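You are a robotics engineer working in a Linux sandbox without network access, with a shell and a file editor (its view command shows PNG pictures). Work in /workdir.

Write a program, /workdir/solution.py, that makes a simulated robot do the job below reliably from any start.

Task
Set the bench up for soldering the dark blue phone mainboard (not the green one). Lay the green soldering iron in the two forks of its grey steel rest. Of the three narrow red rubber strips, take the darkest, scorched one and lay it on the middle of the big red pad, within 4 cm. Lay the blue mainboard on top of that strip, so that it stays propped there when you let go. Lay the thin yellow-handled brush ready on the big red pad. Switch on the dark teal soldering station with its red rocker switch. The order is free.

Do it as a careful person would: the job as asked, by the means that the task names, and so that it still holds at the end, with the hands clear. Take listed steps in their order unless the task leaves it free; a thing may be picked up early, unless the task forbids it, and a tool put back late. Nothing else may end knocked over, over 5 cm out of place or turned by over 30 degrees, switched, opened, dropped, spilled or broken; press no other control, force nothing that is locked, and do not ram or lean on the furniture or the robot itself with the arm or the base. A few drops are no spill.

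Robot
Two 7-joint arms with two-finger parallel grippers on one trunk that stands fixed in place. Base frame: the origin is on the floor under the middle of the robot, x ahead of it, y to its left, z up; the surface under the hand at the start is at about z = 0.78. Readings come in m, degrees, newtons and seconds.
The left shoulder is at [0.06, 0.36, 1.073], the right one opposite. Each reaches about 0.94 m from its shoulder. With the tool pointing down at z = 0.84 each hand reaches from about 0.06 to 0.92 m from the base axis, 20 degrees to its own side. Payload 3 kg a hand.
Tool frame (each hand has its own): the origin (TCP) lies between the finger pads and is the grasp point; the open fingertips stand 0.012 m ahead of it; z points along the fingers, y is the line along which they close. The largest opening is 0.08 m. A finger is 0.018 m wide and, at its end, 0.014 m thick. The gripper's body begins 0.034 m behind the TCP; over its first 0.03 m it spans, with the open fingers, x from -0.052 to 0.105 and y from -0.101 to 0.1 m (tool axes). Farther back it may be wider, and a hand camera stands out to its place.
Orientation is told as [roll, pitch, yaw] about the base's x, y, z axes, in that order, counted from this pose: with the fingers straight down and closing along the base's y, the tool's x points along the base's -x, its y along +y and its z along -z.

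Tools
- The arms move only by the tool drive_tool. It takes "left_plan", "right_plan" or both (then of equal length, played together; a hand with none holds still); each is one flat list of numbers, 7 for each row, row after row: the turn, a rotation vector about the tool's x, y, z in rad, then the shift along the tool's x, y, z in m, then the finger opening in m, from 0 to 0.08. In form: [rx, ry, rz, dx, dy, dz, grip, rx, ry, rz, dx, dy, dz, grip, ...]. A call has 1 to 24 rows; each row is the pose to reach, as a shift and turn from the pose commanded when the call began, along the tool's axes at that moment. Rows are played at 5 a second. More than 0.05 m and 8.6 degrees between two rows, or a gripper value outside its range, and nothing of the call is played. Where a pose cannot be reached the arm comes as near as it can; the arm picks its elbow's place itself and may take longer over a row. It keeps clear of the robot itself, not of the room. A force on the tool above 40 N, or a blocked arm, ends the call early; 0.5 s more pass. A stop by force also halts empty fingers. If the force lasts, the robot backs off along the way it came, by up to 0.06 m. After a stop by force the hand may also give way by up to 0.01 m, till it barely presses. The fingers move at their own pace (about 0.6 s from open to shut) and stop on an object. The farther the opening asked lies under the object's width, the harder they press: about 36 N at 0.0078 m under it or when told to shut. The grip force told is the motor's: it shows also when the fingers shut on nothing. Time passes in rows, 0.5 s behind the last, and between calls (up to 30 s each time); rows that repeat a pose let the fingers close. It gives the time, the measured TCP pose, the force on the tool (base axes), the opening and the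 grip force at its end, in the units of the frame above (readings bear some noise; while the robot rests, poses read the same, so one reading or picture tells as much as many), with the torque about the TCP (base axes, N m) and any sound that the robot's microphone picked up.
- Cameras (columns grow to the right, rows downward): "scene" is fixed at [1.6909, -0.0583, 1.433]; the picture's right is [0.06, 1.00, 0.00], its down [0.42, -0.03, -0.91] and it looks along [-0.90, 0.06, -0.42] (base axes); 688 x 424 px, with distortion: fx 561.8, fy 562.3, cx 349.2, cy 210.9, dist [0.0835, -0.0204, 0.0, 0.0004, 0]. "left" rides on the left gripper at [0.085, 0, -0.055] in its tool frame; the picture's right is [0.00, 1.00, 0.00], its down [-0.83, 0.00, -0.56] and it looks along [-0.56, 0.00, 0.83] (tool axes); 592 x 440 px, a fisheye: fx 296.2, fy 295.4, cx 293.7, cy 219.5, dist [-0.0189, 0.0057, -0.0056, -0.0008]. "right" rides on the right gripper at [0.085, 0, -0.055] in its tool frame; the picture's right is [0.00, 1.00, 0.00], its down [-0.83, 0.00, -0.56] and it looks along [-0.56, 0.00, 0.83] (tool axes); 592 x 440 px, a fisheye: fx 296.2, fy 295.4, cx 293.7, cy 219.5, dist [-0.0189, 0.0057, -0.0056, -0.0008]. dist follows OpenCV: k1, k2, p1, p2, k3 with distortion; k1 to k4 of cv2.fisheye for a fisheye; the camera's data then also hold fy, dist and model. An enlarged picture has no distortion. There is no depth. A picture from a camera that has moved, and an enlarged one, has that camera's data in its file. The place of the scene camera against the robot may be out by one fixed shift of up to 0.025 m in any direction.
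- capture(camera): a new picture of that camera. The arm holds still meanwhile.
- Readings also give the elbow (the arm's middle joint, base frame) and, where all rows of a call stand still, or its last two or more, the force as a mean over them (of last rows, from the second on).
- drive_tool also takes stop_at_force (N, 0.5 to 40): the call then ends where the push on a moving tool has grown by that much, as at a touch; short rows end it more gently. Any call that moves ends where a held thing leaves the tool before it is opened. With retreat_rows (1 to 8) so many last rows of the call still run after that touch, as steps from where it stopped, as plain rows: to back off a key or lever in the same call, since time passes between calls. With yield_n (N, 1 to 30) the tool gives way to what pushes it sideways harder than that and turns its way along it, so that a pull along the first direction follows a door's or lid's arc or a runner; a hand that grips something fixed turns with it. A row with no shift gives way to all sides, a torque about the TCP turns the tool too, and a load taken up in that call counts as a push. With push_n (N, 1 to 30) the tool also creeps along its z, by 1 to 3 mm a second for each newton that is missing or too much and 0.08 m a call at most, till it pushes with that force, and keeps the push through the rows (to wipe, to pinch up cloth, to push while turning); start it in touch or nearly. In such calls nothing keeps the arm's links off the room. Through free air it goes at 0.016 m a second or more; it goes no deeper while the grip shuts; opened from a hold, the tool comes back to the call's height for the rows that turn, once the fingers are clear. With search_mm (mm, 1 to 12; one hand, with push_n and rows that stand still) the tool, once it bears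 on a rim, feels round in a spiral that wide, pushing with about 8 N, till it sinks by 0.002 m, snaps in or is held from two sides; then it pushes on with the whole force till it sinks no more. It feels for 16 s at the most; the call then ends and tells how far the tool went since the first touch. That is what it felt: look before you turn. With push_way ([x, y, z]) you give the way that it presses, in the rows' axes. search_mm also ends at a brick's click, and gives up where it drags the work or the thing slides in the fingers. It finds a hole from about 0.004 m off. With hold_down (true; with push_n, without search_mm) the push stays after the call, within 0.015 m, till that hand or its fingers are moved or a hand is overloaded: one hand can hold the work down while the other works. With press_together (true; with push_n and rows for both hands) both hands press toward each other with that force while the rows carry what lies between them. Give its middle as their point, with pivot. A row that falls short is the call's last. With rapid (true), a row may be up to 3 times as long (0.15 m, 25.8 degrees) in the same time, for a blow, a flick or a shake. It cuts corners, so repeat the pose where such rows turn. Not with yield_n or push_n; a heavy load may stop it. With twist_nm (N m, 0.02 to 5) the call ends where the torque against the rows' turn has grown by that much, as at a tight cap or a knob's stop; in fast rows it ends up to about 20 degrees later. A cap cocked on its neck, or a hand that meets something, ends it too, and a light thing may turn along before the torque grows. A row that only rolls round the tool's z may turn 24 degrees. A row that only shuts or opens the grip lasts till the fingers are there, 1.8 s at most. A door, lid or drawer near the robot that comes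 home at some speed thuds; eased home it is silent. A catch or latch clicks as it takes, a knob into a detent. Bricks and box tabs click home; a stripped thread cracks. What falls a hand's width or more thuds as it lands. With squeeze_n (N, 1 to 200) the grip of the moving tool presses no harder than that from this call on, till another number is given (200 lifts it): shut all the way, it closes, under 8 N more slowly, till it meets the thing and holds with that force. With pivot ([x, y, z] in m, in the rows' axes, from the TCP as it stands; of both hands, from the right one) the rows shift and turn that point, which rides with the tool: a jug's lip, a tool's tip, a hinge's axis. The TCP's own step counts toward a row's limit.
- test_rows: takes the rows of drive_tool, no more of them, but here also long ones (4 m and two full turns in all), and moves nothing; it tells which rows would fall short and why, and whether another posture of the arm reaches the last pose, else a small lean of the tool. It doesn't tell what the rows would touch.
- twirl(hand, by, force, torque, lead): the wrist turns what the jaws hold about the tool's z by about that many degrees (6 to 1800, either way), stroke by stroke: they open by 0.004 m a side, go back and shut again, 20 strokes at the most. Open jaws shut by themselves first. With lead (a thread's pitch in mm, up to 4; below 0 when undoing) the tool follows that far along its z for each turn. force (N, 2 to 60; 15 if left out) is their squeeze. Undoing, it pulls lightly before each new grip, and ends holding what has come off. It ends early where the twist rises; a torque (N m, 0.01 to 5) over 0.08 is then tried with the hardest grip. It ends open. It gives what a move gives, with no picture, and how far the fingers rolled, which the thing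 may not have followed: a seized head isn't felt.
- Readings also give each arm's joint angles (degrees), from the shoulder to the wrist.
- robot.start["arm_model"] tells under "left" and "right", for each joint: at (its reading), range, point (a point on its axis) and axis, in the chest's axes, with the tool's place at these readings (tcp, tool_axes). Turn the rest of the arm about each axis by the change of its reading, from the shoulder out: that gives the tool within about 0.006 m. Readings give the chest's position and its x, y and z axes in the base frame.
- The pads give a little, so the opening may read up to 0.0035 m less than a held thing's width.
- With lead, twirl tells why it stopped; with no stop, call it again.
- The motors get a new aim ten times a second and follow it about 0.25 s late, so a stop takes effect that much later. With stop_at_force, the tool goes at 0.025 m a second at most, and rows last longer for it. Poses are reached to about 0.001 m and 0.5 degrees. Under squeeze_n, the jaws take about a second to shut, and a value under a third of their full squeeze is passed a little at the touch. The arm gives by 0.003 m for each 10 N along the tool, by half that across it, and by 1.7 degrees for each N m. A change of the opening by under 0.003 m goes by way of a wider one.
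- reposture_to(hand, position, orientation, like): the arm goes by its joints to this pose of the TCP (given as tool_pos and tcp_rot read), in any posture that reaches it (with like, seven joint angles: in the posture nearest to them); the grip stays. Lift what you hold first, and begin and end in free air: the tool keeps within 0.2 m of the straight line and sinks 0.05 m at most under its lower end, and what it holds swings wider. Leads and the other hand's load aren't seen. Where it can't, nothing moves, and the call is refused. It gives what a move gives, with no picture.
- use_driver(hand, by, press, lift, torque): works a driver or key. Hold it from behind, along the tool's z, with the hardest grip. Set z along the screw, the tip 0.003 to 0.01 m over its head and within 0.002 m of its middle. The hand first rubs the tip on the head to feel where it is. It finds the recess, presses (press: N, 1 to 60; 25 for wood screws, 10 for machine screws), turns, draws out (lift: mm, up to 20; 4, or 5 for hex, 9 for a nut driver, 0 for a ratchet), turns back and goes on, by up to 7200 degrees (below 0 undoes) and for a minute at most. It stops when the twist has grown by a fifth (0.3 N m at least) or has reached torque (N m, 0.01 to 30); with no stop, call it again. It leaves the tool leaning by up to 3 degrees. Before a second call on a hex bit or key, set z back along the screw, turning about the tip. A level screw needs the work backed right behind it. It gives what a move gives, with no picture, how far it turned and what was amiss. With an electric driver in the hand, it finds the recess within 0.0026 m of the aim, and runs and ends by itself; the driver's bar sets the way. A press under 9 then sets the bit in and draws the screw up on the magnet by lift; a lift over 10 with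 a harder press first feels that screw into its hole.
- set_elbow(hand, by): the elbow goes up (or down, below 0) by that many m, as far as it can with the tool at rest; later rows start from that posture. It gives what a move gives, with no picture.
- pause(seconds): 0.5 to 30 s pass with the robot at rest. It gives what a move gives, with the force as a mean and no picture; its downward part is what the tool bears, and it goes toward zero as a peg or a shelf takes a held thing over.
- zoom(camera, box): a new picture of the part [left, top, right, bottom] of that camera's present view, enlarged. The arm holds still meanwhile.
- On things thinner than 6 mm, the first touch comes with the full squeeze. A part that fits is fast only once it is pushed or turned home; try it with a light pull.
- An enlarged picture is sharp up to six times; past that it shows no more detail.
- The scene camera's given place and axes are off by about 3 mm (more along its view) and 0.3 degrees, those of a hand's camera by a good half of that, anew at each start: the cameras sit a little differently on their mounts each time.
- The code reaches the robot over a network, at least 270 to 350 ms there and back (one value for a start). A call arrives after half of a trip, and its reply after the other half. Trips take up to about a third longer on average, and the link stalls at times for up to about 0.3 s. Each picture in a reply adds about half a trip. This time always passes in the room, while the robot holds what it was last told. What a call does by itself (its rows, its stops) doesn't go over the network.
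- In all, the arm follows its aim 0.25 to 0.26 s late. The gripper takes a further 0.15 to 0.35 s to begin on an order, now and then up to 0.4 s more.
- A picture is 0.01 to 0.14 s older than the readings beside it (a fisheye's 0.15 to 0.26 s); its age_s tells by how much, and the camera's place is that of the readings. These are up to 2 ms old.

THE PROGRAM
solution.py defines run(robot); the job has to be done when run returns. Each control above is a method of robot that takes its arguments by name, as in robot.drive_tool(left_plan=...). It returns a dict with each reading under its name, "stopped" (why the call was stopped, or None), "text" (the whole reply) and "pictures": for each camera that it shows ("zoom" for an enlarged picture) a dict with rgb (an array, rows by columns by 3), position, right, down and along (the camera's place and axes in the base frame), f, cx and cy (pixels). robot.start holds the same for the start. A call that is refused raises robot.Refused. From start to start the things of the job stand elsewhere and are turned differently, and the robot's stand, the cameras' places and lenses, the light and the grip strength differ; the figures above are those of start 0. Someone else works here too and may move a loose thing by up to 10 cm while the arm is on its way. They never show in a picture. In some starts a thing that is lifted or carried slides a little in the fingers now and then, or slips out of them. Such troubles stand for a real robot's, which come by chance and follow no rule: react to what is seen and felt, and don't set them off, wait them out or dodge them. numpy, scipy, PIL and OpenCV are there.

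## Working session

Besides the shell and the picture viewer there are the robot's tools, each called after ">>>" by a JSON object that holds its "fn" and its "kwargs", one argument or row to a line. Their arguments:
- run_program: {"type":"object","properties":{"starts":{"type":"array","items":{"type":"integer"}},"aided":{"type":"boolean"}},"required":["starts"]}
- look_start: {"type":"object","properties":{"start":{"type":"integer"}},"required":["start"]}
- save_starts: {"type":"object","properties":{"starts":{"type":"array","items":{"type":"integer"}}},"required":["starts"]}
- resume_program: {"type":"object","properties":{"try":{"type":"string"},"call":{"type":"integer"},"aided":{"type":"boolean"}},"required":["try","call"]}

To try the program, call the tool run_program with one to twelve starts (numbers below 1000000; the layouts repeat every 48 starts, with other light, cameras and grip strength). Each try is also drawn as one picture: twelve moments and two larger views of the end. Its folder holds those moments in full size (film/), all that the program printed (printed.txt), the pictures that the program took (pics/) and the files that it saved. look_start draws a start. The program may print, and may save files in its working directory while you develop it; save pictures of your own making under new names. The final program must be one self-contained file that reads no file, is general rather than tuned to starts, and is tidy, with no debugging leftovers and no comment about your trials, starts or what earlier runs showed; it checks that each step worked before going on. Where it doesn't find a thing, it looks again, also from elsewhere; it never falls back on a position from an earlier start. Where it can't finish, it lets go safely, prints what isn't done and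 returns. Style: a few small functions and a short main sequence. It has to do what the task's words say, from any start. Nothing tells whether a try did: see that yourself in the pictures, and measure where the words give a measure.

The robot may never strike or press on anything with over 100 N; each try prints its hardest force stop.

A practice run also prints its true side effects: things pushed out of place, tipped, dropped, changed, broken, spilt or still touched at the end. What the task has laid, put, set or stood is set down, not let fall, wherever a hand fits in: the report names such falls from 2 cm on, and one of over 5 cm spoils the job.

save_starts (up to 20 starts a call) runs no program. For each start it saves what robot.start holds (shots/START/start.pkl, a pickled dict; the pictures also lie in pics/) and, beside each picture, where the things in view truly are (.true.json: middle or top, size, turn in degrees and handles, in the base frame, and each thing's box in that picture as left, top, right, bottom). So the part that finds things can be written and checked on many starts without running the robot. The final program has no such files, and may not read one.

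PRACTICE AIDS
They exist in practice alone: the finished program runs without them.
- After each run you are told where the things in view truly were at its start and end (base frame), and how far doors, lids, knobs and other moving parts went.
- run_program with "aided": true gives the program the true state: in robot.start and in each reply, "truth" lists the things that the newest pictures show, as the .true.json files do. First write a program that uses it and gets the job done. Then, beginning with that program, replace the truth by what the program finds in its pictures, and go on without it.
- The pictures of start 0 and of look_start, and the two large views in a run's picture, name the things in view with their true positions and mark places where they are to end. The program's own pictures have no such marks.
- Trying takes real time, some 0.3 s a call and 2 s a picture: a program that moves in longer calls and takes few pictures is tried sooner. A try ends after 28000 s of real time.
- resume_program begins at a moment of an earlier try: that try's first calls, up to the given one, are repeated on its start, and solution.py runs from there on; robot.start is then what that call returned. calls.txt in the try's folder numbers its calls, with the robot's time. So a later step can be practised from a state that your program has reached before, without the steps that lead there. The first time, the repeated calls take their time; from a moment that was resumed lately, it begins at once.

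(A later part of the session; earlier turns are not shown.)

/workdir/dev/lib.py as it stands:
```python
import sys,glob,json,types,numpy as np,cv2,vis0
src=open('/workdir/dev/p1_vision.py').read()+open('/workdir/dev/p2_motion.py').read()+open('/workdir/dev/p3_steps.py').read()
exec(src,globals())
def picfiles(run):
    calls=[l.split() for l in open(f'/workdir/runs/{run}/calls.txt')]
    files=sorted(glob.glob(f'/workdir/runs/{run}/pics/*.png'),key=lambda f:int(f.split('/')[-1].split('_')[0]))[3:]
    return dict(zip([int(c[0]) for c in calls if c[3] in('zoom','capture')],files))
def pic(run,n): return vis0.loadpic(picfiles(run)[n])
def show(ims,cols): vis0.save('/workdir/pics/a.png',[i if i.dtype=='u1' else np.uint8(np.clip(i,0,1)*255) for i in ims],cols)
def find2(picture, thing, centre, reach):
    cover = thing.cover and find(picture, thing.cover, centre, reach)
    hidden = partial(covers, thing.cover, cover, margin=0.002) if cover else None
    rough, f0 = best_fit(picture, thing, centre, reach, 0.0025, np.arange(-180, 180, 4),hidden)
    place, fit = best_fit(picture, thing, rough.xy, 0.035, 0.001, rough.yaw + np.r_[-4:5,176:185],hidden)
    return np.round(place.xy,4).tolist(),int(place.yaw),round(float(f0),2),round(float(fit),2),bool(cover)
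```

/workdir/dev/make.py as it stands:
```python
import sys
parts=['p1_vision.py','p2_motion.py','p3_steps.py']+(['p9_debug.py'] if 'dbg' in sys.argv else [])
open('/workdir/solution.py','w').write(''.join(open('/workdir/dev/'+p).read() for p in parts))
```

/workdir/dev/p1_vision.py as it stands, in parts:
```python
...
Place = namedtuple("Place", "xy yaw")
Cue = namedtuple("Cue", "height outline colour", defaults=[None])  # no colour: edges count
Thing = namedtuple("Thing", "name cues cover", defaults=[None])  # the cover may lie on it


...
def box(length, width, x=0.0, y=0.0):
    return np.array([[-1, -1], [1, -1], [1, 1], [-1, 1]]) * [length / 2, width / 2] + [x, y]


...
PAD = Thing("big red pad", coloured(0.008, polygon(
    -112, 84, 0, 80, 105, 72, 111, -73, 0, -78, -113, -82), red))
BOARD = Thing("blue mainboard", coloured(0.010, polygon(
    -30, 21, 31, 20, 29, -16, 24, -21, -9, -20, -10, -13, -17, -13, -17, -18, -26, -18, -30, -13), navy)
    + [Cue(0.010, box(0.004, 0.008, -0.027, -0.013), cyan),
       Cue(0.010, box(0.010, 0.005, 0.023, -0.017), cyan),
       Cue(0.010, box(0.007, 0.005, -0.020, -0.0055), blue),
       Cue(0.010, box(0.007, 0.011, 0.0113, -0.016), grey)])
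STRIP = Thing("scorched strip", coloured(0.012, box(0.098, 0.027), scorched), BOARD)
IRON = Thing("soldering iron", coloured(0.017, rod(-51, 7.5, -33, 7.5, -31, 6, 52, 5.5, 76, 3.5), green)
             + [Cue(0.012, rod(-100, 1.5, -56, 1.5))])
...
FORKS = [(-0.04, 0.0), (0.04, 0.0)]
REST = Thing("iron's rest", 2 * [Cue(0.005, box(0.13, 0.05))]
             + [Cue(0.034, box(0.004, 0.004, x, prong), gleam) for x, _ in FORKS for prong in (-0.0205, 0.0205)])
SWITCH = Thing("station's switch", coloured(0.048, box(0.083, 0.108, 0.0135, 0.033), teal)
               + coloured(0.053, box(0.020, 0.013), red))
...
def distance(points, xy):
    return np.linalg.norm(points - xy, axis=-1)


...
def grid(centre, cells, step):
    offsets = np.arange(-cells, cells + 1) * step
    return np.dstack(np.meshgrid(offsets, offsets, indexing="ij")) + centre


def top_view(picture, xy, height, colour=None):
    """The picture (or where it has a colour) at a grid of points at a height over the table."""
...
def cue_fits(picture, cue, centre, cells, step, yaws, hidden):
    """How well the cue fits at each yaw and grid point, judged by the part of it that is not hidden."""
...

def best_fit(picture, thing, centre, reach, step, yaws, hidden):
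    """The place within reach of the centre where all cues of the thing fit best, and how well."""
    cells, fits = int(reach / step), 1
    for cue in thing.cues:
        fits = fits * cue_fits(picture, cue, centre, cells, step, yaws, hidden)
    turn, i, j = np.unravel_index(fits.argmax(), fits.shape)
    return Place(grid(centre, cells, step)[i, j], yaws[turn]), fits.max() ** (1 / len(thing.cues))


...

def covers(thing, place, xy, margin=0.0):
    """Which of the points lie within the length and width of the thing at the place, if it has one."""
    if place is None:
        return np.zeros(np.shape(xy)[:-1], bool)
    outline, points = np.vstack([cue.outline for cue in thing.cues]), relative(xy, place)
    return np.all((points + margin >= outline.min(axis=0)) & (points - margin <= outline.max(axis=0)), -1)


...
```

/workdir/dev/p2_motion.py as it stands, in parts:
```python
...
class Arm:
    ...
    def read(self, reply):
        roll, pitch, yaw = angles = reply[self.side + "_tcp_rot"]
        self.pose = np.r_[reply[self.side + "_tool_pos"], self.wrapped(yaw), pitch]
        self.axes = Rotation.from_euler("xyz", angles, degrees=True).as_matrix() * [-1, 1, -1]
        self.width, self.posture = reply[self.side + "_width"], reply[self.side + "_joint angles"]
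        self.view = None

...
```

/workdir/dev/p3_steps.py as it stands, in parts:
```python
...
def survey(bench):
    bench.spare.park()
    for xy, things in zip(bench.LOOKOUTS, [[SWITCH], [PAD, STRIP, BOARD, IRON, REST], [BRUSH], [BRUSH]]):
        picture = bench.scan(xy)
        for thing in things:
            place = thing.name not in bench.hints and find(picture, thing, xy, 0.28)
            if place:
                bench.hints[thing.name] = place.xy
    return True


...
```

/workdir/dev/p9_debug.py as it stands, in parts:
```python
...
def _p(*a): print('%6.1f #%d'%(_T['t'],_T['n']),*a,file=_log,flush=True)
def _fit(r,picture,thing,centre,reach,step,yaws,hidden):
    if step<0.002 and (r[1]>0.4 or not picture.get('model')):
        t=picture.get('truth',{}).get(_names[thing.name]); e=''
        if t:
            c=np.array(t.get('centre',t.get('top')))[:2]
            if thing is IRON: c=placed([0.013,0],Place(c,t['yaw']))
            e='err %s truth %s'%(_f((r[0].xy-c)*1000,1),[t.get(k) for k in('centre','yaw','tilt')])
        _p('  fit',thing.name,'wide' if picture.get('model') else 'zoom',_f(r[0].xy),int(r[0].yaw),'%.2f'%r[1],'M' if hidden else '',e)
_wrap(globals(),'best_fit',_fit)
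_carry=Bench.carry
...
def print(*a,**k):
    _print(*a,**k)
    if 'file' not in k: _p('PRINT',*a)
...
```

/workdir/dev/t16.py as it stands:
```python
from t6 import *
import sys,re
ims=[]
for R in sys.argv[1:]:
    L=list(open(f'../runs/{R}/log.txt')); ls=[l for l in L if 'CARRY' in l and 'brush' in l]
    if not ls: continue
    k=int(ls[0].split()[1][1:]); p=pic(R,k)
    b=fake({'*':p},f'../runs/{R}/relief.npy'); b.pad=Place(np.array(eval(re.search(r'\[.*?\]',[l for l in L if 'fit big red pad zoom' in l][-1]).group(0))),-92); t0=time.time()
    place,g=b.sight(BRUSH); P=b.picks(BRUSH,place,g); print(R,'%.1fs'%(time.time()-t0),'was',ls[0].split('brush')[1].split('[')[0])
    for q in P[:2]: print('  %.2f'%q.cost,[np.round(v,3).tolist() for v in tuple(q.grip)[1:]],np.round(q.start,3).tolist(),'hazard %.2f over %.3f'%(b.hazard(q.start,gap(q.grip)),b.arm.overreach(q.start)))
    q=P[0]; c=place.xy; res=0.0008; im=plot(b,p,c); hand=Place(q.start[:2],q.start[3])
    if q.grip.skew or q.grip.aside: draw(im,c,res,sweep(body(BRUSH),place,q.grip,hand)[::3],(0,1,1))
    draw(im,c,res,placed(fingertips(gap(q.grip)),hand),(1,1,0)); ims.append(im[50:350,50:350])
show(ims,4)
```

```bash
cd /workdir; sed -n 46,56p runs/026_start31/log.txt | cut -c1-130; grep -h "fit iron's rest wide" runs/02[56]_*/log.txt | awk '$1<35' | cut -c1-80 | awk '{printf "%s%s %s | ",$7,$8,$10}'; cat > dev/t36.py <<'E'
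from lib import *
R='026_start31'; ims=[]; c=np.array([0.297,-0.155])
for n in (9,11,28,32,44):
    p=pic(R,n); v,s=top_view(p,grid(c,150,0.0007),0.005); ims.append((v*s[...,None])**0.6)
    r=best_fit(p,REST,c,0.02,0.0025,np.arange(-180,180,4),None); f=best_fit(p,REST,c,0.02,0.001,np.arange(-94,-85,1),None)
    print(n,'rough %.2f fine %.2f'%(r[1],f[1]),[round(float(cue_fits(p,q,f[0].xy,0,0.001,[f[0].yaw],None).max()),2) for q in REST.cues[1:]])
show(ims,3)
E
cd dev; python t36.py
```

```text
 139.4 #48   at left [0.34, -0.24, 1.1, -194.9, 20.0] [12.0, 25.0, 65.0, 100.0, -44.0, 64.0, -103.0]
 139.4 #49   fit iron's rest wide [0.295, -0.1525] -90 0.66  
 145.1 #50   at left [0.34, -0.23, 1.2, -194.9, 20.0] [13.0, 21.0, 68.0, 89.0, -39.0, 75.0, -110.0]
 148.6 #51 PARKED left [0.48, 0.5, 1.2, 0.0, -0.2] [-7.0, -22.0, -10.0, 122.0, -4.0, 79.0, -15.0]
 155.7 #53   at left [0.36, -0.15, 1.01, -0.4, 20.1] [25.0, 20.0, 34.0, 104.0, 6.0, 70.0, 55.0]
 155.7 #54   fit iron's rest zoom [0.295, -0.154] -91 0.64  
 160.4 #55   at left [0.33, -0.01, 1.01, 0.2, 20.2] [16.0, -5.0, 32.0, 131.0, 18.0, 68.0, 38.0]
 160.4 #56   fit soldering iron zoom [0.2675, -0.0095] -101 0.77  
 160.4 #56 CARRY left soldering iron 0.62 ((0.01, 0.0), 0, 0, 0, 0.0, 0.012, 0.011) [0.266, -0.019, 0.8, -101.0, 0.0] [0.295, -0.1
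 168.6 #58   at left [0.27, -0.02, 0.83, -101.0, 0.4] [31.0, 11.0, 28.0, 150.0, -16.0, 21.0, -28.0]
 173.0 #60 touch [0.2671, -0.0187, 0.8004, -101.0, -0.3] off [1.5, 0.6, 0.4]
[0.369,0.204] 0.44 | [0.3475,-0.1575] 0.63 | [0.3465,-0.2065] 0.63 | [0.2975,-0.2065] 0.62 | [0.3485,-0.2075] 0.65 | [0.3475,-0.2065] 0.65 | [0.295,-0.2565] 0.62 | [0.3475,-0.2565] 0.67 | [0.3465,-0.104] 0.60 | [0.395,-0.205] 0.68 | [0.3475,-0.205] 0.63 | [0.2975,-0.1575] 0.52 | [0.345,-0.205] 0.58 | [0.396,-0.204] 0.64 | [0.5545,0.2435] 0.45 | [0.346,-0.1575] 0.60 | [0.2985,-0.2535] 0.64 | [0.299,-0.154] 0.56 | [0.345,-0.2575] 0.63 | [0.3475,-0.2035] 0.61 | [0.346,-0.2035] 0.59 | [0.3475,-0.1575] 0.55 | 9 rough 0.39 fine 0.57 [0.72, 0.37, 0.82, 0.28, 0.79]
11 rough 0.37 fine 0.55 [0.65, 0.29, 0.84, 0.34, 0.78]
28 rough 0.47 fine 0.64 [0.59, 0.45, 0.81, 0.71, 0.74]
32 rough 0.43 fine 0.61 [0.62, 0.39, 0.85, 0.52, 0.78]
44 rough 0.07 fine 0.06 [0.27, 0.01, 0.67, 0.01, 0.01]
```

View /workdir/pics/a.png

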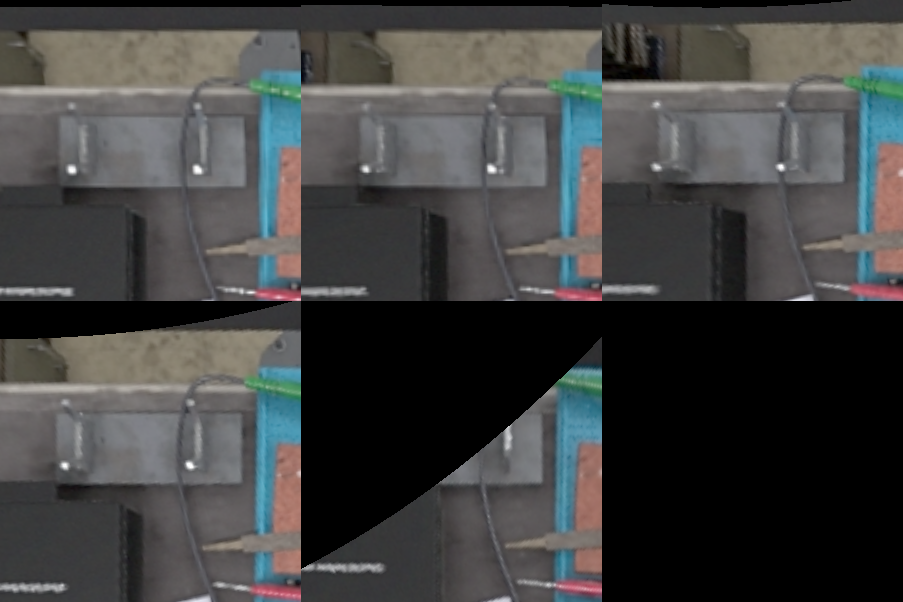

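```bash
cd /workdir; python - <<'E'
p='dev/p1_vision.py'; s=open(p).read()
old=s[s.index("def best_fit("):s.index("def covers(")]
new='''def best_fits(picture, thing, centre, reach, step, yaws, hidden):
    """The places within reach of the centre where all cues of the thing fit, the best first."""
    cells, fits = int(reach / step), 1
    for cue in thing.cues:
        fits = fits * cue_fits(picture, cue, centre, cells, step, yaws, hidden)
    xy, best = grid(centre, cells, step), fits.max(axis=0) ** (1 / len(thing.cues))
    peaks = (best == ndimage.maximum_filter(best, 25)) & (best > 0.7 * best.max())
    found = [Fit(best[i, j], Place(xy[i, j], yaws[fits[:, i, j].argmax()])) for i, j in np.argwhere(peaks)[:500]]
    return sorted(found, key=lambda fit: -fit.quality)


def find(picture, thing, centre, reach, good=None):
    """Where the picture shows the thing within reach of the centre, or None."""
    cover = thing.cover and find(picture, thing.cover, centre, reach)
    hidden = partial(covers, thing.cover, cover, margin=0.002) if cover else None
    rough = best_fits(picture, thing, centre, reach, 0.0025, np.arange(-180, 180, 4), hidden)
    fine = [best_fits(picture, thing, near.xy, 0.035, 0.001, near.yaw + np.r_[-4:5, 176:185], hidden)[0]
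            for _, near in rough[:8]]
    quality, place = max(fine, key=lambda fit: fit.quality)
    return place if quality > (good or thing.good) else None


'''
s=s.replace(old,new)
s=s.replace('''Thing = namedtuple("Thing", "name cues cover", defaults=[None])  # the cover may lie on it
''','''Thing = namedtuple("Thing", "name cues cover good", defaults=[None, 0.5])  # the cover may lie on it
Fit = namedtuple("Fit", "quality place")
''')
s=s.replace('''             + [Cue(0.034, box(0.004, 0.004, x, prong), gleam) for x, _ in FORKS for prong in (-0.0205, 0.0205)])
''','''             + [Cue(0.034, box(0.004, 0.004, x, prong), gleam) for x, _ in FORKS for prong in (-0.0205, 0.0205)],
             good=0.54)
''')
open(p,'w').write(s)
p='dev/p3_steps.py'; s=open(p).read()
s=s.replace("find(picture, thing, xy, 0.28)","find(picture, thing, xy, 0.28, good=0.5)")
open(p,'w').write(s)
p='dev/p9_debug.py'; s=open(p).read()
s=s.replace("def _fit(r,picture,thing,centre,reach,step,yaws,hidden):\n","def _fit(r,picture,thing,centre,reach,step,yaws,hidden):\n    r=r[0][::-1]\n").replace("r[1]>0.4 or not picture.get('model')","r[1]>0.42").replace("'best_fit'","'best_fits'")
open(p,'w').write(s)
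E
cat > dev/t37.py <<'E'
from lib import *
import re,time
for R in [f'025_start{s}' for s in(20,21,23,26,27,59)]+[f'026_start{s}' for s in(28,31,33,34,35,69)]:
    L=open(f'../runs/{R}/log.txt').read().split('\n')
    n=int([l for l in L if 'fit big red pad wide' in l][0].split()[1][1:])-2; p=pic(R,n); o=[]
    for thing in (REST,BOARD,STRIP,IRON,PAD):
        t0=time.time(); rough=best_fits(p,thing,np.array([0.4,0]),0.28,0.0025,np.arange(-180,180,4),None); t1=time.time()
        fine=[best_fits(p,thing,near.xy,0.035,0.001,near.yaw+np.r_[-4:5,176:185],None)[0] for _,near in rough[:8]]
        k=np.argmax([f.quality for f in fine]); q=sorted([f.quality for f in fine if distance(f.place.xy,fine[k].place.xy)>0.02]+[0])
        o.append('%s n%d k%d %.2f/%.2f %.1f+%.1fs'%(thing.name[-5:],len(rough),k,fine[k].quality,q[-1],t1-t0,time.time()-t1)+(str(np.round(fine[k].place.xy,2)) if thing is REST else ''))
    print(R[-7:],' | '.join(o),flush=True)
E
cd dev; python t37.py
```

```text
start20  rest n4 k1 0.59/0.44 1.6+1.2s[ 0.35 -0.26] | board n4 k0 0.68/0.48 1.4+0.7s | strip n1 k0 0.76/0.00 0.6+0.1s |  iron n1 k0 0.74/0.00 1.2+0.2s | d pad n2 k0 0.71/0.57 0.8+0.5s
start21  rest n5 k0 0.63/0.46 2.5+2.7s[ 0.35 -0.16] | board n4 k0 0.68/0.46 2.4+0.7s | strip n1 k0 0.75/0.00 0.7+0.1s |  iron n1 k0 0.74/0.00 2.0+0.3s | d pad n2 k0 0.72/0.58 1.3+0.5s
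start23  rest n4 k0 0.62/0.41 1.6+1.6s[ 0.3  -0.21] | board n7 k0 0.65/0.47 1.4+1.2s | strip n1 k0 0.77/0.00 0.6+0.1s |  iron n2 k0 0.74/0.55 1.1+0.4s | d pad n3 k0 0.69/0.60 0.8+0.7s
start26  rest n4 k0 0.62/0.42 1.6+1.3s[ 0.3  -0.26] | board n1 k0 0.70/0.00 1.5+0.2s | strip n1 k0 0.76/0.00 0.6+0.1s |  iron n1 k0 0.72/0.00 1.3+0.2s | d pad n2 k0 0.70/0.56 0.8+0.5s
start27  rest n3 k0 0.67/0.44 1.5+1.1s[ 0.35 -0.26] | board n5 k0 0.67/0.48 1.6+1.1s | strip n1 k0 0.74/0.00 0.8+0.1s |  iron n1 k0 0.74/0.00 1.6+0.3s | d pad n3 k0 0.69/0.60 1.1+0.8s
start59  rest n7 k1 0.46/0.36 1.5+2.3s[ 0.3  -0.21] | board n4 k0 0.68/0.46 1.6+0.8s | strip n1 k0 0.74/0.00 0.8+0.2s |  iron n2 k0 0.74/0.56 1.7+0.5s | d pad n2 k0 0.68/0.54 0.9+0.5s
start28  rest n4 k0 0.52/0.32 1.6+1.2s[ 0.3  -0.16] | board n7 k0 0.66/0.48 1.5+1.2s | strip n1 k0 0.74/0.00 0.6+0.1s |  iron n2 k0 0.74/0.57 1.3+0.4s | d pad n3 k0 0.71/0.56 0.8+0.7s
start31  rest n4 k2 0.57/0.45 1.5+1.2s[ 0.3  -0.16] | board n5 k0 0.67/0.45 1.4+0.9s | strip n1 k0 0.76/0.00 0.6+0.1s |  iron n2 k0 0.74/0.55 1.2+0.4s | d pad n3 k0 0.70/0.59 0.8+0.7s
start33  rest n3 k0 0.64/0.39 1.5+0.9s[ 0.3  -0.25] | board n1 k0 0.70/0.00 1.4+0.2s | strip n1 k0 0.76/0.00 0.6+0.1s |  iron n1 k0 0.72/0.00 1.2+0.2s | d pad n2 k0 0.69/0.58 0.9+0.5s
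start34  rest n7 k0 0.56/0.32 1.6+2.2s[ 0.3  -0.15] | board n6 k1 0.57/0.47 1.6+1.1s | strip n1 k0 0.76/0.00 0.6+0.1s |  iron n2 k0 0.72/0.55 1.2+0.4s | d pad n2 k0 0.71/0.59 0.8+0.5s
start35  rest n5 k0 0.63/0.44 1.7+2.0s[ 0.34 -0.26] | board n5 k0 0.67/0.48 1.5+1.2s | strip n1 k0 0.79/0.00 1.0+0.2s |  iron n1 k0 0.75/0.00 1.9+0.3s | d pad n2 k0 0.70/0.54 1.4+0.5s
start69  rest n5 k0 0.55/0.43 1.5+1.5s[ 0.35 -0.16] | board n6 k0 0.69/0.46 1.7+1.3s | strip n1 k0 0.72/0.00 0.7+0.1s |  iron n1 k0 0.74/0.00 1.4+0.3s | d pad n3 k0 0.70/0.58 1.1+1.1s
```

```bash
cd /workdir; python - <<'E'
p='dev/p1_vision.py'; s=open(p).read()
old=s[s.index("    peaks = (best =="):s.index("def find(")]
new='''    peaks = np.argwhere((best == ndimage.maximum_filter(best, 25)) & (best > 0.7 * best.max()))
    peaks = peaks[np.argsort(-best[tuple(peaks.T)])[:8]]
    return [Fit(best[i, j], Place(xy[i, j], yaws[fits[:, i, j].argmax()])) for i, j in peaks]


'''
s=s.replace(old,new).replace("in rough[:8]]","in rough]").replace('"""The places within reach of the centre where all cues of the thing fit, the best first."""','"""The few places within reach of the centre where all cues of the thing fit, the best first."""')
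open(p,'w').write(s)
E
cd dev; python t16.py 026_start30 026_start29; cd ..; python dev/make.py dbg
```

```text
026_start30 11.6s was  6.56 ((0.024, 0.0), 180, 27, 45, 0.024, 0.0063, 0.011) 
  8.07 [[0.024, 0.0], 0, -27, 15, -0.024, 0.006, 0.011] [0.911, 0.339, 0.795, -42.0, -27.0] hazard 4.95 over 0.004
  8.97 [[0.03, 0.0], 180, 27, 45, 0.0, 0.006, 0.011] [0.93, 0.352, 0.795, -192.0, 27.0] hazard 2.11 over 0.007
026_start29 7.5s was  4.47 ((0.024, 0.0), 0, 0, 45, -0.024, 0.0063, 0.011) 
  4.23 [[0.03, 0.0], 0, 0, -30, 0.0, 0.006, 0.011] [0.849, 0.397, 0.792, -118.0, 0.0] hazard 2.18 over 0.001
  4.23 [[0.03, 0.0], 180, 0, -30, 0.0, 0.006, 0.011] [0.849, 0.397, 0.792, 62.0, 0.0] hazard 2.18 over 0.001
```

>>> {"fn": "run_program", "kwargs": {
  "starts": [77,78,79,48,49,55,56,58,60,61,62,63]
}}

```text
start 77: the program ran to its end; ended at 344 s after 129 calls; force stops 0; side effects: none; picture: runs/027_start77/film.png
truly, at the start (base frame, m): soldering iron middle [0.321, -0.047, 0.795], turned -101.0 degrees; iron rest top [0.347, -0.205, 0.804], turned -90.0 degrees; scorched rubber block middle [0.409, 0.145, 0.787], turned 0.0 degrees; red soldering pad middle [0.372, 0.02, 0.785], turned -92.0 degrees; blue phone mainboard middle [0.406, 0.09, 0.79], turned 111.0 degrees; yellow flux brush middle [0.849, 0.425, 0.784], turned -88.0 degrees; soldering station switch middle [0.606, -0.168, 0.83], turned to -12.0 degrees (shut -12.0, open 12.0); temperature dial middle [0.614, -0.117, 0.839], turned to 120.0 degrees (shut 0.0, open 240.0); curing box lid middle [0.434, -0.271, 0.815], turned to -0.0 degrees (shut 0.0, open 100.0); charger switch middle [0.54, 0.525, 0.987], turned to -12.0 degrees (shut -12.0, open 12.0); tan supply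 lead middle [0.415, 0.328, 0.845]; white supply lead middle [0.401, 0.33, 0.844]; soldering iron cord middle [0.498, -0.223, 0.784]; beige supply lead middle [0.409, 0.338, 0.84]; soldering station middle [0.62, -0.135, 0.804], turned -90.0 degrees; paper warranty label middle [0.464, -0.177, 0.783], its own corners [[0.445, -0.164, 0.784], [0.465, -0.199, 0.781], [0.482, -0.189, 0.782], [0.463, -0.154, 0.784]], 100% lying open
truly, at the end (base frame, m): soldering iron middle [0.344, -0.19, 0.811], turned -92.0 degrees; iron rest top [0.347, -0.205, 0.804], turned -90.0 degrees; scorched rubber block middle [0.342, 0.025, 0.792], turned -81.0 degrees; red soldering pad middle [0.372, 0.02, 0.785], turned -92.0 degrees; blue phone mainboard middle [0.34, 0.022, 0.798], turned 100.0 degrees; yellow flux brush middle [0.374, 0.095, 0.792], turned -172.0 degrees; soldering station switch middle [0.606, -0.168, 0.83], turned to 11.9 degrees (shut -12.0, open 12.0); earpiece speaker middle [0.457, 0.056, 0.789], turned -66.0 degrees; white earbud middle [0.47, 0.069, 0.791], turned -102.0 degrees; tiny screw middle [0.427, 0.008, 0.789], turned -121.0 degrees; key flex strip middle [0.408, 0.003, 0.788], turned -42.0 degrees; silicone work mat middle [0.414, 0.034, 0.784], turned -92.0 degrees; plastic pry stick middle [0.477, 0.043, 0.79], turned -28.0 degrees; opened neckband module middle [0.478, 0.016, 0.791], turned -57.0 degrees; curved tweezers middle [0.412, -0.018, 0.792], turned -56.0 degrees; tweezers arm middle [0.411, -0.027, 0.793], turned to -0.0 degrees (shut 0.0, open 5.0)
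truly, parts that move: soldering station switch turns from -12 (shut) to 12 (open) degrees: -12 at the start, -12 to 12 on the way, 11.9 at the end; temperature dial turns from 0 (shut) to 240 (open) degrees: 120 at the start, 120 to 120 on the way, 120 at the end; curing box lid turns from 0 (shut) to 100 (open) degrees: -0 at the start, -0 to -0 on the way, -0 at the end; charger switch turns from -12 (shut) to 12 (open) degrees: -12 at the start, -12 to -12 on the way, -12 at the end; middle mat lid turns from 0 (shut) to 130 (open) degrees: -0 at the start, -0 to -0 on the way, -0 at the end; right mat lid turns from 0 (shut) to 130 (open) degrees: -0 at the start, -0 to -0 on the way, -0 at the end; left mat lid turns from 0 (shut) to 130 (open) degrees: -0 at the start, -0 to -0 on the way, -0 at the end; tweezers arm turns from 0 (shut) to 5 (open) degrees: -0 at the start, -0 to -0 on the way, -0 at the end
The bench is set up.

start 78: the program ran to its end; ended at 380 s after 144 calls; force stops 0; side effects: none; picture: runs/027_start78/film.png
truly, at the start (base frame, m): soldering iron middle [0.371, -0.047, 0.795], turned -101.0 degrees; iron rest top [0.397, -0.205, 0.804], turned -90.0 degrees; scorched rubber block middle [0.459, 0.145, 0.787], turned 0.0 degrees; red soldering pad middle [0.422, 0.02, 0.785], turned -92.0 degrees; blue phone mainboard middle [0.436, 0.092, 0.79], turned -154.0 degrees; yellow flux brush middle [0.916, 0.376, 0.784], turned -57.0 degrees; soldering station switch middle [0.656, -0.168, 0.83], turned to -12.0 degrees (shut -12.0, open 12.0); tan supply lead middle [0.465, 0.328, 0.845]; white supply lead middle [0.451, 0.33, 0.844]; beige supply lead middle [0.459, 0.338, 0.84]; temperature dial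 middle [0.664, -0.117, 0.839], turned to 120.0 degrees (shut 0.0, open 240.0); red supply lead middle [0.438, 0.34, 0.832]; charger switch middle [0.59, 0.525, 0.987], turned to -12.0 degrees (shut -12.0, open 12.0); curing box lid middle [0.484, -0.271, 0.815], turned to -0.0 degrees (shut 0.0, open 100.0); soldering station middle [0.67, -0.135, 0.804], turned -90.0 degrees; soldering iron cord middle [0.548, -0.223, 0.784]
truly, at the end (base frame, m): soldering iron middle [0.397, -0.193, 0.811], turned -90.0 degrees; iron rest top [0.397, -0.205, 0.804], turned -90.0 degrees; scorched rubber block middle [0.394, 0.008, 0.792], turned 99.0 degrees; red soldering pad middle [0.422, 0.02, 0.785], turned -92.0 degrees; blue phone mainboard middle [0.392, 0.015, 0.798], turned -171.0 degrees; yellow flux brush middle [0.916, 0.376, 0.784], turned -57.0 degrees; soldering station switch middle [0.656, -0.168, 0.83], turned to 12.0 degrees (shut -12.0, open 12.0); alcohol dispenser middle [0.77, 0.39, 0.822], turned -85.0 degrees; bent spring clip middle [0.8, 0.29, 0.785], turned -90.0 degrees; steel screw tray middle [0.8, 0.29, 0.786], turned -86.0 degrees; red mask brush middle [0.722, 0.3, 0.784], turned -88.0 degrees; charger switch middle [0.59, 0.525, 0.987], turned to -12.0 degrees (shut -12.0, open 12.0); solder mask jar lid middle [0.76, 0.185, 0.805], turned -90.0 degrees; steel bench block middle [0.67, 0.435, 0.79], turned -82.0 degrees; solder mask jar middle [0.76, 0.185, 0.793], turned -90.0 degrees; board brush middle [0.641, 0.289, 0.786], turned -82.0 degrees
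truly, parts that move: soldering station switch turns from -12 (shut) to 12 (open) degrees: -12 at the start, -12 to 12 on the way, 12 at the end; temperature dial turns from 0 (shut) to 240 (open) degrees: 120 at the start, 120 to 120 on the way, 120 at the end; charger switch turns from -12 (shut) to 12 (open) degrees: -12 at the start, -12 to -12 on the way, -12 at the end; curing box lid turns from 0 (shut) to 100 (open) degrees: -0 at the start, -0 to -0 on the way, -0 at the end; earbud case lid turns from 0 (shut) to 105 (open) degrees: -0 at the start, -0 to -0 on the way, -0 at the end; tweezers arm turns from 0 (shut) to 5 (open) degrees: -0 at the start, -0 to -0 on the way, -0 at the end; middle mat lid turns from 0 (shut) to 130 (open) degrees: -0 at the start, -0 to -0 on the way, -0 at the end; right mat lid turns from 0 (shut) to 130 (open) degrees: -0 at the start, -0 to -0 on the way, -0 at the end
brush_on_pad: there is no safe way to get at the yellow brush
brush_on_pad: there is no safe way to get at the yellow brush
Not done: brush on pad

start 79: the program ran to its end; ended at 468 s after 177 calls; force stops 0; side effects: none; picture: runs/027_start79/film.png
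truly, at the start (base frame, m): soldering iron middle [0.271, 0.003, 0.795], turned -101.0 degrees; iron rest top [0.297, -0.155, 0.804], turned -90.0 degrees; scorched rubber block middle [0.359, 0.195, 0.787], turned 0.0 degrees; red soldering pad middle [0.322, 0.07, 0.785], turned -92.0 degrees; blue phone mainboard middle [0.273, 0.153, 0.79], turned 76.0 degrees; yellow flux brush middle [0.595, 0.35, 0.784], turned -88.0 degrees; soldering station switch middle [0.556, -0.118, 0.83], turned to -12.0 degrees (shut -12.0, open 12.0); temperature dial middle [0.564, -0.067, 0.839], turned to 120.0 degrees (shut 0.0, open 240.0); soldering station middle [0.57, -0.085, 0.804], turned -90.0 degrees; curing box lid middle [0.384, -0.221, 0.815], turned to -0.0 degrees (shut 0.0, open 100.0); soldering iron cord middle [0.448, -0.173, 0.784]; soldering station cord middle [0.624, -0.181, 0.799]; paper warranty label middle [0.415, -0.13, 0.783], its own corners [[0.4, -0.113, 0.784], [0.41, -0.152, 0.78], [0.429, -0.147, 0.781], [0.42, -0.109, 0.784]], 100% lying open; spare part pack middle [0.431, -0.105, 0.782], turned 0.0 degrees; right mat lid middle [0.445, -0.058, 0.788], turned to -0.0 degrees (shut 0.0, open 130.0); fan rotor middle [0.535, -0.38, 0.847], turned to -0.0 degrees (shut 0.0, open 360.0)
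truly, at the end (base frame, m): soldering iron middle [0.295, -0.142, 0.811], turned -92.0 degrees; iron rest top [0.297, -0.155, 0.804], turned -90.0 degrees; scorched rubber block middle [0.295, 0.077, 0.792], turned -91.0 degrees; red soldering pad middle [0.322, 0.07, 0.785], turned -92.0 degrees; blue phone mainboard middle [0.295, 0.087, 0.798], turned 88.0 degrees; yellow flux brush middle [0.324, 0.163, 0.792], turned 178.0 degrees; soldering station switch middle [0.556, -0.118, 0.83], turned to 12.0 degrees (shut -12.0, open 12.0); white ear tip middle [0.432, 0.152, 0.789], turned -87.0 degrees; white earbud middle [0.42, 0.119, 0.791], turned -102.0 degrees; charger switch middle [0.49, 0.575, 0.987], turned to -12.0 degrees (shut -12.0, open 12.0); earbud cell middle [0.425, 0.154, 0.785], turned -101.0 degrees; taped sensor middle [0.425, 0.142, 0.785], turned -94.0 degrees; earpiece speaker middle [0.407, 0.106, 0.789], turned -67.0 degrees; long rubber block middle [0.367, 0.225, 0.787], turned 0.0 degrees; plastic pry stick middle [0.427, 0.093, 0.79], turned -28.0 degrees; large shield can middle [0.455, 0.159, 0.784], turned -75.0 degrees
truly, parts that move: soldering station switch turns from -12 (shut) to 12 (open) degrees: -12 at the start, -12 to 12 on the way, 12 at the end; temperature dial turns from 0 (shut) to 240 (open) degrees: 120 at the start, 120 to 120 on the way, 120 at the end; curing box lid turns from 0 (shut) to 100 (open) degrees: -0 at the start, -0 to -0 on the way, -0 at the end; right mat lid turns from 0 (shut) to 130 (open) degrees: -0 at the start, -0 to -0 on the way, -0 at the end; fan rotor turns from 0 (shut) to 360 (open) degrees: -0 at the start, -0 to -0 on the way, -0 at the end; charger switch turns from -12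 (shut) to 12 (open) degrees: -12 at the start, -12 to -12 on the way, -12 at the end; middle mat lid turns from 0 (shut) to 130 (open) degrees: -0 at the start, -0 to -0 on the way, -0 at the end; left mat lid turns from 0 (shut) to 130 (open) degrees: -0 at the start, -0 to -0 on the way, -0 at the end
The bench is set up.

start 48: the program ran to its end; ended at 429 s after 163 calls; force stops 0; side effects: none; picture: runs/027_start48/film.png
truly, at the start (base frame, m): soldering iron middle [0.321, -0.047, 0.795], turned -101.0 degrees; iron rest top [0.347, -0.205, 0.804], turned -90.0 degrees; scorched rubber block middle [0.409, 0.145, 0.787], turned 0.0 degrees; red soldering pad middle [0.372, 0.02, 0.785], turned -92.0 degrees; blue phone mainboard middle [0.351, 0.098, 0.79], turned 22.0 degrees; yellow flux brush middle [0.859, 0.248, 0.784], turned 112.0 degrees; soldering station switch middle [0.606, -0.168, 0.83], turned to -12.0 degrees (shut -12.0, open 12.0); charger switch middle [0.54, 0.525, 0.987], turned to -12.0 degrees (shut -12.0, open 12.0); temperature dial middle [0.614, -0.117, 0.839], turned to 120.0 degrees (shut 0.0, open 240.0); soldering station cord middle [0.674, -0.231, 0.799]; curing box cord middle [0.607, -0.339, 0.792]; fume fan middle [0.57, -0.43, 0.842], turned -90.0 degrees; soldering station plug middle [0.757, -0.245, 0.81], turned -90.0 degrees; soldering station middle [0.62, -0.135, 0.804], turned -90.0 degrees; curing box plug middle [0.757, -0.335, 0.81], turned -90.0 degrees; curing box lid middle [0.434, -0.271, 0.815], turned to -0.0 degrees (shut 0.0, open 100.0)
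truly, at the end (base frame, m): soldering iron middle [0.343, -0.191, 0.811], turned -91.0 degrees; iron rest top [0.347, -0.205, 0.804], turned -90.0 degrees; scorched rubber block middle [0.343, 0.014, 0.792], turned 80.0 degrees; red soldering pad middle [0.372, 0.02, 0.785], turned -92.0 degrees; blue phone mainboard middle [0.342, 0.012, 0.798], turned 170.0 degrees; yellow flux brush middle [0.374, 0.111, 0.792], turned 178.0 degrees; soldering station switch middle [0.606, -0.168, 0.83], turned to 11.9 degrees (shut -12.0, open 12.0); white earbud middle [0.47, 0.069, 0.791], turned -102.0 degrees; white ear tip middle [0.482, 0.102, 0.789], turned -87.0 degrees; earbud cell middle [0.475, 0.104, 0.785], turned -100.0 degrees; earpiece speaker middle [0.457, 0.056, 0.789], turned -66.0 degrees; taped sensor middle [0.475, 0.092, 0.785], turned -94.0 degrees; long rubber block middle [0.417, 0.175, 0.787], turned 0.0 degrees; plastic pry stick middle [0.477, 0.043, 0.79], turned -28.0 degrees; large shield can middle [0.505, 0.109, 0.784], turned -75.0 degrees; square lithium cell middle [0.503, 0.068, 0.785], turned -70.0 degrees
truly, parts that move: soldering station switch turns from -12 (shut) to 12 (open) degrees: -12 at the start, -12 to 12 on the way, 11.9 at the end; charger switch turns from -12 (shut) to 12 (open) degrees: -12 at the start, -12 to -12 on the way, -12 at the end; temperature dial turns from 0 (shut) to 240 (open) degrees: 120 at the start, 120 to 120 on the way, 120 at the end; curing box lid turns from 0 (shut) to 100 (open) degrees: -0 at the start, -0 to -0 on the way, -0 at the end; heating plate dial turns from 0 (shut) to 240 (open) degrees: 0 at the start, 0 to 0 on the way, 0 at the end; middle mat lid turns from 0 (shut) to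 130 (open) degrees: -0 at the start, -0 to -0 on the way, -0 at the end; left mat lid turns from 0 (shut) to 130 (open) degrees: -0 at the start, -0 to -0 on the way, -0 at the end; right mat lid turns from 0 (shut) to 130 (open) degrees: -0 at the start, -0 to -0 on the way, -0 at the end
The bench is set up.

start 49: the program ran to its end; ended at 944 s after 322 calls; force stops 0; side effects: none; picture: runs/027_start49/film.png
truly, at the start (base frame, m): soldering iron middle [0.371, -0.047, 0.795], turned -101.0 degrees; iron rest top [0.397, -0.205, 0.804], turned -90.0 degrees; scorched rubber block middle [0.459, 0.145, 0.787], turned 0.0 degrees; red soldering pad middle [0.422, 0.02, 0.785], turned -92.0 degrees; blue phone mainboard middle [0.412, 0.103, 0.79], turned -16.0 degrees; yellow flux brush middle [0.904, 0.186, 0.784], turned 5.0 degrees; soldering station switch middle [0.656, -0.168, 0.83], turned to -12.0 degrees (shut -12.0, open 12.0); curing box lid middle [0.484, -0.271, 0.815], turned to -0.0 degrees (shut 0.0, open 100.0); fan rotor middle [0.635, -0.43, 0.847], turned to -0.0 degrees (shut 0.0, open 360.0); curing box button middle [0.467, -0.352, 0.811], slid to -0.0 (shut 0.0, open 0.002); UV curing box middle [0.485, -0.289, 0.795], turned -90.0 degrees; soldering iron cord middle [0.548, -0.223, 0.784]; temperature dial middle [0.664, -0.117, 0.839], turned to 120.0 degrees (shut 0.0, open 240.0); fume fan middle [0.62, -0.43, 0.842], turned -90.0 degrees; tan supply lead middle [0.465, 0.328, 0.845]; charger switch middle [0.59, 0.525, 0.987], turned to -12.0 degrees (shut -12.0, open 12.0)
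truly, at the end (base frame, m): soldering iron middle [0.396, -0.191, 0.811], turned -89.0 degrees; iron rest top [0.397, -0.205, 0.804], turned -90.0 degrees; scorched rubber block middle [0.392, 0.023, 0.797], turned -6.0 degrees; red soldering pad middle [0.422, 0.02, 0.785], turned -92.0 degrees; blue phone mainboard middle [0.39, 0.027, 0.803], turned 163.0 degrees; yellow flux brush middle [0.419, 0.054, 0.792], turned 70.0 degrees; soldering station switch middle [0.656, -0.168, 0.83], turned to 12.0 degrees (shut -12.0, open 12.0); tin heat shield middle [0.442, -0.027, 0.788], turned -91.0 degrees; tiny screw middle [0.438, -0.054, 0.789], turned -100.0 degrees; tweezers arm middle [0.463, -0.028, 0.793], turned to -0.0 degrees (shut 0.0, open 5.0); key flex strip middle [0.461, 0.004, 0.788], turned -53.0 degrees; tiny screw middle [0.422, -0.08, 0.789], turned -10.0 degrees; curved tweezers middle [0.466, -0.02, 0.792], turned -67.0 degrees; glue crumb middle [0.466, -0.042, 0.789], turned -90.0 degrees; tiny screw middle [0.477, 0.008, 0.789], turned -120.0 degrees; silicone work mat middle [0.464, 0.034, 0.784], turned -92.0 degrees
truly, parts that move: soldering station switch turns from -12 (shut) to 12 (open) degrees: -12 at the start, -12 to 12 on the way, 12 at the end; curing box lid turns from 0 (shut) to 100 (open) degrees: -0 at the start, -0 to -0 on the way, -0 at the end; fan rotor turns from 0 (shut) to 360 (open) degrees: -0 at the start, -0 to -0 on the way, -0 at the end; curing box button slides from 0 (shut) to 2 (open) mm: -0 at the start, -0 to -0 on the way, -0 at the end; temperature dial turns from 0 (shut) to 240 (open) degrees: 120 at the start, 120 to 120 on the way, 120 at the end; charger switch turns from -12 (shut) to 12 (open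) degrees: -12 at the start, -12 to -12 on the way, -12 at the end; earbud case lid turns from 0 (shut) to 105 (open) degrees: -0 at the start, -0 to -0 on the way, -0 at the end; heating plate dial turns from 0 (shut) to 240 (open) degrees: 0 at the start, 0 to 0 on the way, 0 at the end
board_on_strip: stopped in row 8 (left hand): the held thing left the tool; the commanded pose is now the measured one
board_on_strip: there is no strip on the middle of the pad
board_on_strip: the scorched strip is nowhere to be seen
strip_on_pad: the scorched strip is nowhere to be seen
board_on_strip: the scorched strip is nowhere to be seen
Not done: strip on pad, board on strip

start 55: the program ran to its end; ended at 519 s after 202 calls; force stops 0; side effects: none; picture: runs/027_start55/film.png
truly, at the start (base frame, m): soldering iron middle [0.321, 0.003, 0.795], turned -101.0 degrees; iron rest top [0.347, -0.155, 0.804], turned -90.0 degrees; scorched rubber block middle [0.409, 0.195, 0.787], turned 0.0 degrees; red soldering pad middle [0.372, 0.07, 0.785], turned -92.0 degrees; blue phone mainboard middle [0.37, 0.144, 0.79], turned 44.0 degrees; yellow flux brush middle [0.762, 0.201, 0.784], turned 91.0 degrees; soldering station switch middle [0.606, -0.118, 0.83], turned to -12.0 degrees (shut -12.0, open 12.0); temperature dial middle [0.614, -0.067, 0.839], turned to 120.0 degrees (shut 0.0, open 240.0); soldering station plug middle [0.757, -0.195, 0.81], turned -90.0 degrees; soldering station cord middle [0.674, -0.181, 0.799]; curing box plug middle [0.757, -0.285, 0.81], turned -90.0 degrees; flux jar lid middle [0.6, 0.19, 0.801], turned -90.0 degrees; solder mask jar lid middle [0.71, 0.235, 0.805], turned -90.0 degrees; soldering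 station middle [0.62, -0.085, 0.804], turned -90.0 degrees; curing box cord middle [0.607, -0.289, 0.792]; flux jar middle [0.6, 0.19, 0.791], turned -90.0 degrees
truly, at the end (base frame, m): soldering iron middle [0.343, -0.139, 0.811], turned -89.0 degrees; iron rest top [0.347, -0.155, 0.804], turned -90.0 degrees; scorched rubber block middle [0.341, 0.063, 0.792], turned 90.0 degrees; red soldering pad middle [0.372, 0.07, 0.785], turned -92.0 degrees; blue phone mainboard middle [0.34, 0.064, 0.798], turned 179.0 degrees; yellow flux brush middle [0.372, 0.149, 0.792], turned -170.0 degrees; soldering station switch middle [0.606, -0.118, 0.83], turned to 12.0 degrees (shut -12.0, open 12.0); long rubber block middle [0.417, 0.225, 0.787], turned 0.0 degrees; white ear tip middle [0.483, 0.152, 0.789], turned -87.0 degrees; earbud cell middle [0.475, 0.154, 0.785], turned -100.0 degrees; white earbud middle [0.47, 0.119, 0.791], turned -102.0 degrees; taped sensor middle [0.475, 0.142, 0.785], turned -94.0 degrees; earpiece speaker middle [0.457, 0.106, 0.789], turned -67.0 degrees; camera bracket middle [0.506, 0.2, 0.784], turned -92.0 degrees; large shield can middle [0.505, 0.159, 0.784], turned -75.0 degrees; charging board middle [0.353, 0.264, 0.781], turned -28.0 degrees
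truly, parts that move: soldering station switch turns from -12 (shut) to 12 (open) degrees: -12 at the start, -12 to 12 on the way, 12 at the end; temperature dial turns from 0 (shut) to 240 (open) degrees: 120 at the start, 120 to 120 on the way, 120 at the end; heating plate dial turns from 0 (shut) to 240 (open) degrees: 0 at the start, 0 to 0 on the way, 0 at the end; right mat lid turns from 0 (shut) to 130 (open) degrees: -0 at the start, -0 to -0 on the way, -0 at the end; middle mat lid turns from 0 (shut) to 130 (open) degrees: -0 at the start, -0 to -0 on the way, -0 at the end; curing box lid turns from 0 (shut) to 100 (open) degrees: -0 at the start, -0 to -0 on the way, -0 at the end; tweezers arm turns from 0 (shut) to 5 (open) degrees: -0 at the start, -0 to -0 on the way, -0 at the end; charger switch turns from -12 (shut) to 12 (open) degrees: -12 at the start, -12 to -12 on the way, -12 at the end
board_on_strip: stopped in row 7 (right hand): the held thing left the tool; the commanded pose is now the measured one
brush_on_pad: the fingers did not close well on the yellow brush
The bench is set up.

start 56: the program ran to its end; ended at 390 s after 143 calls; force stops 0; side effects: none; picture: runs/027_start56/film.png
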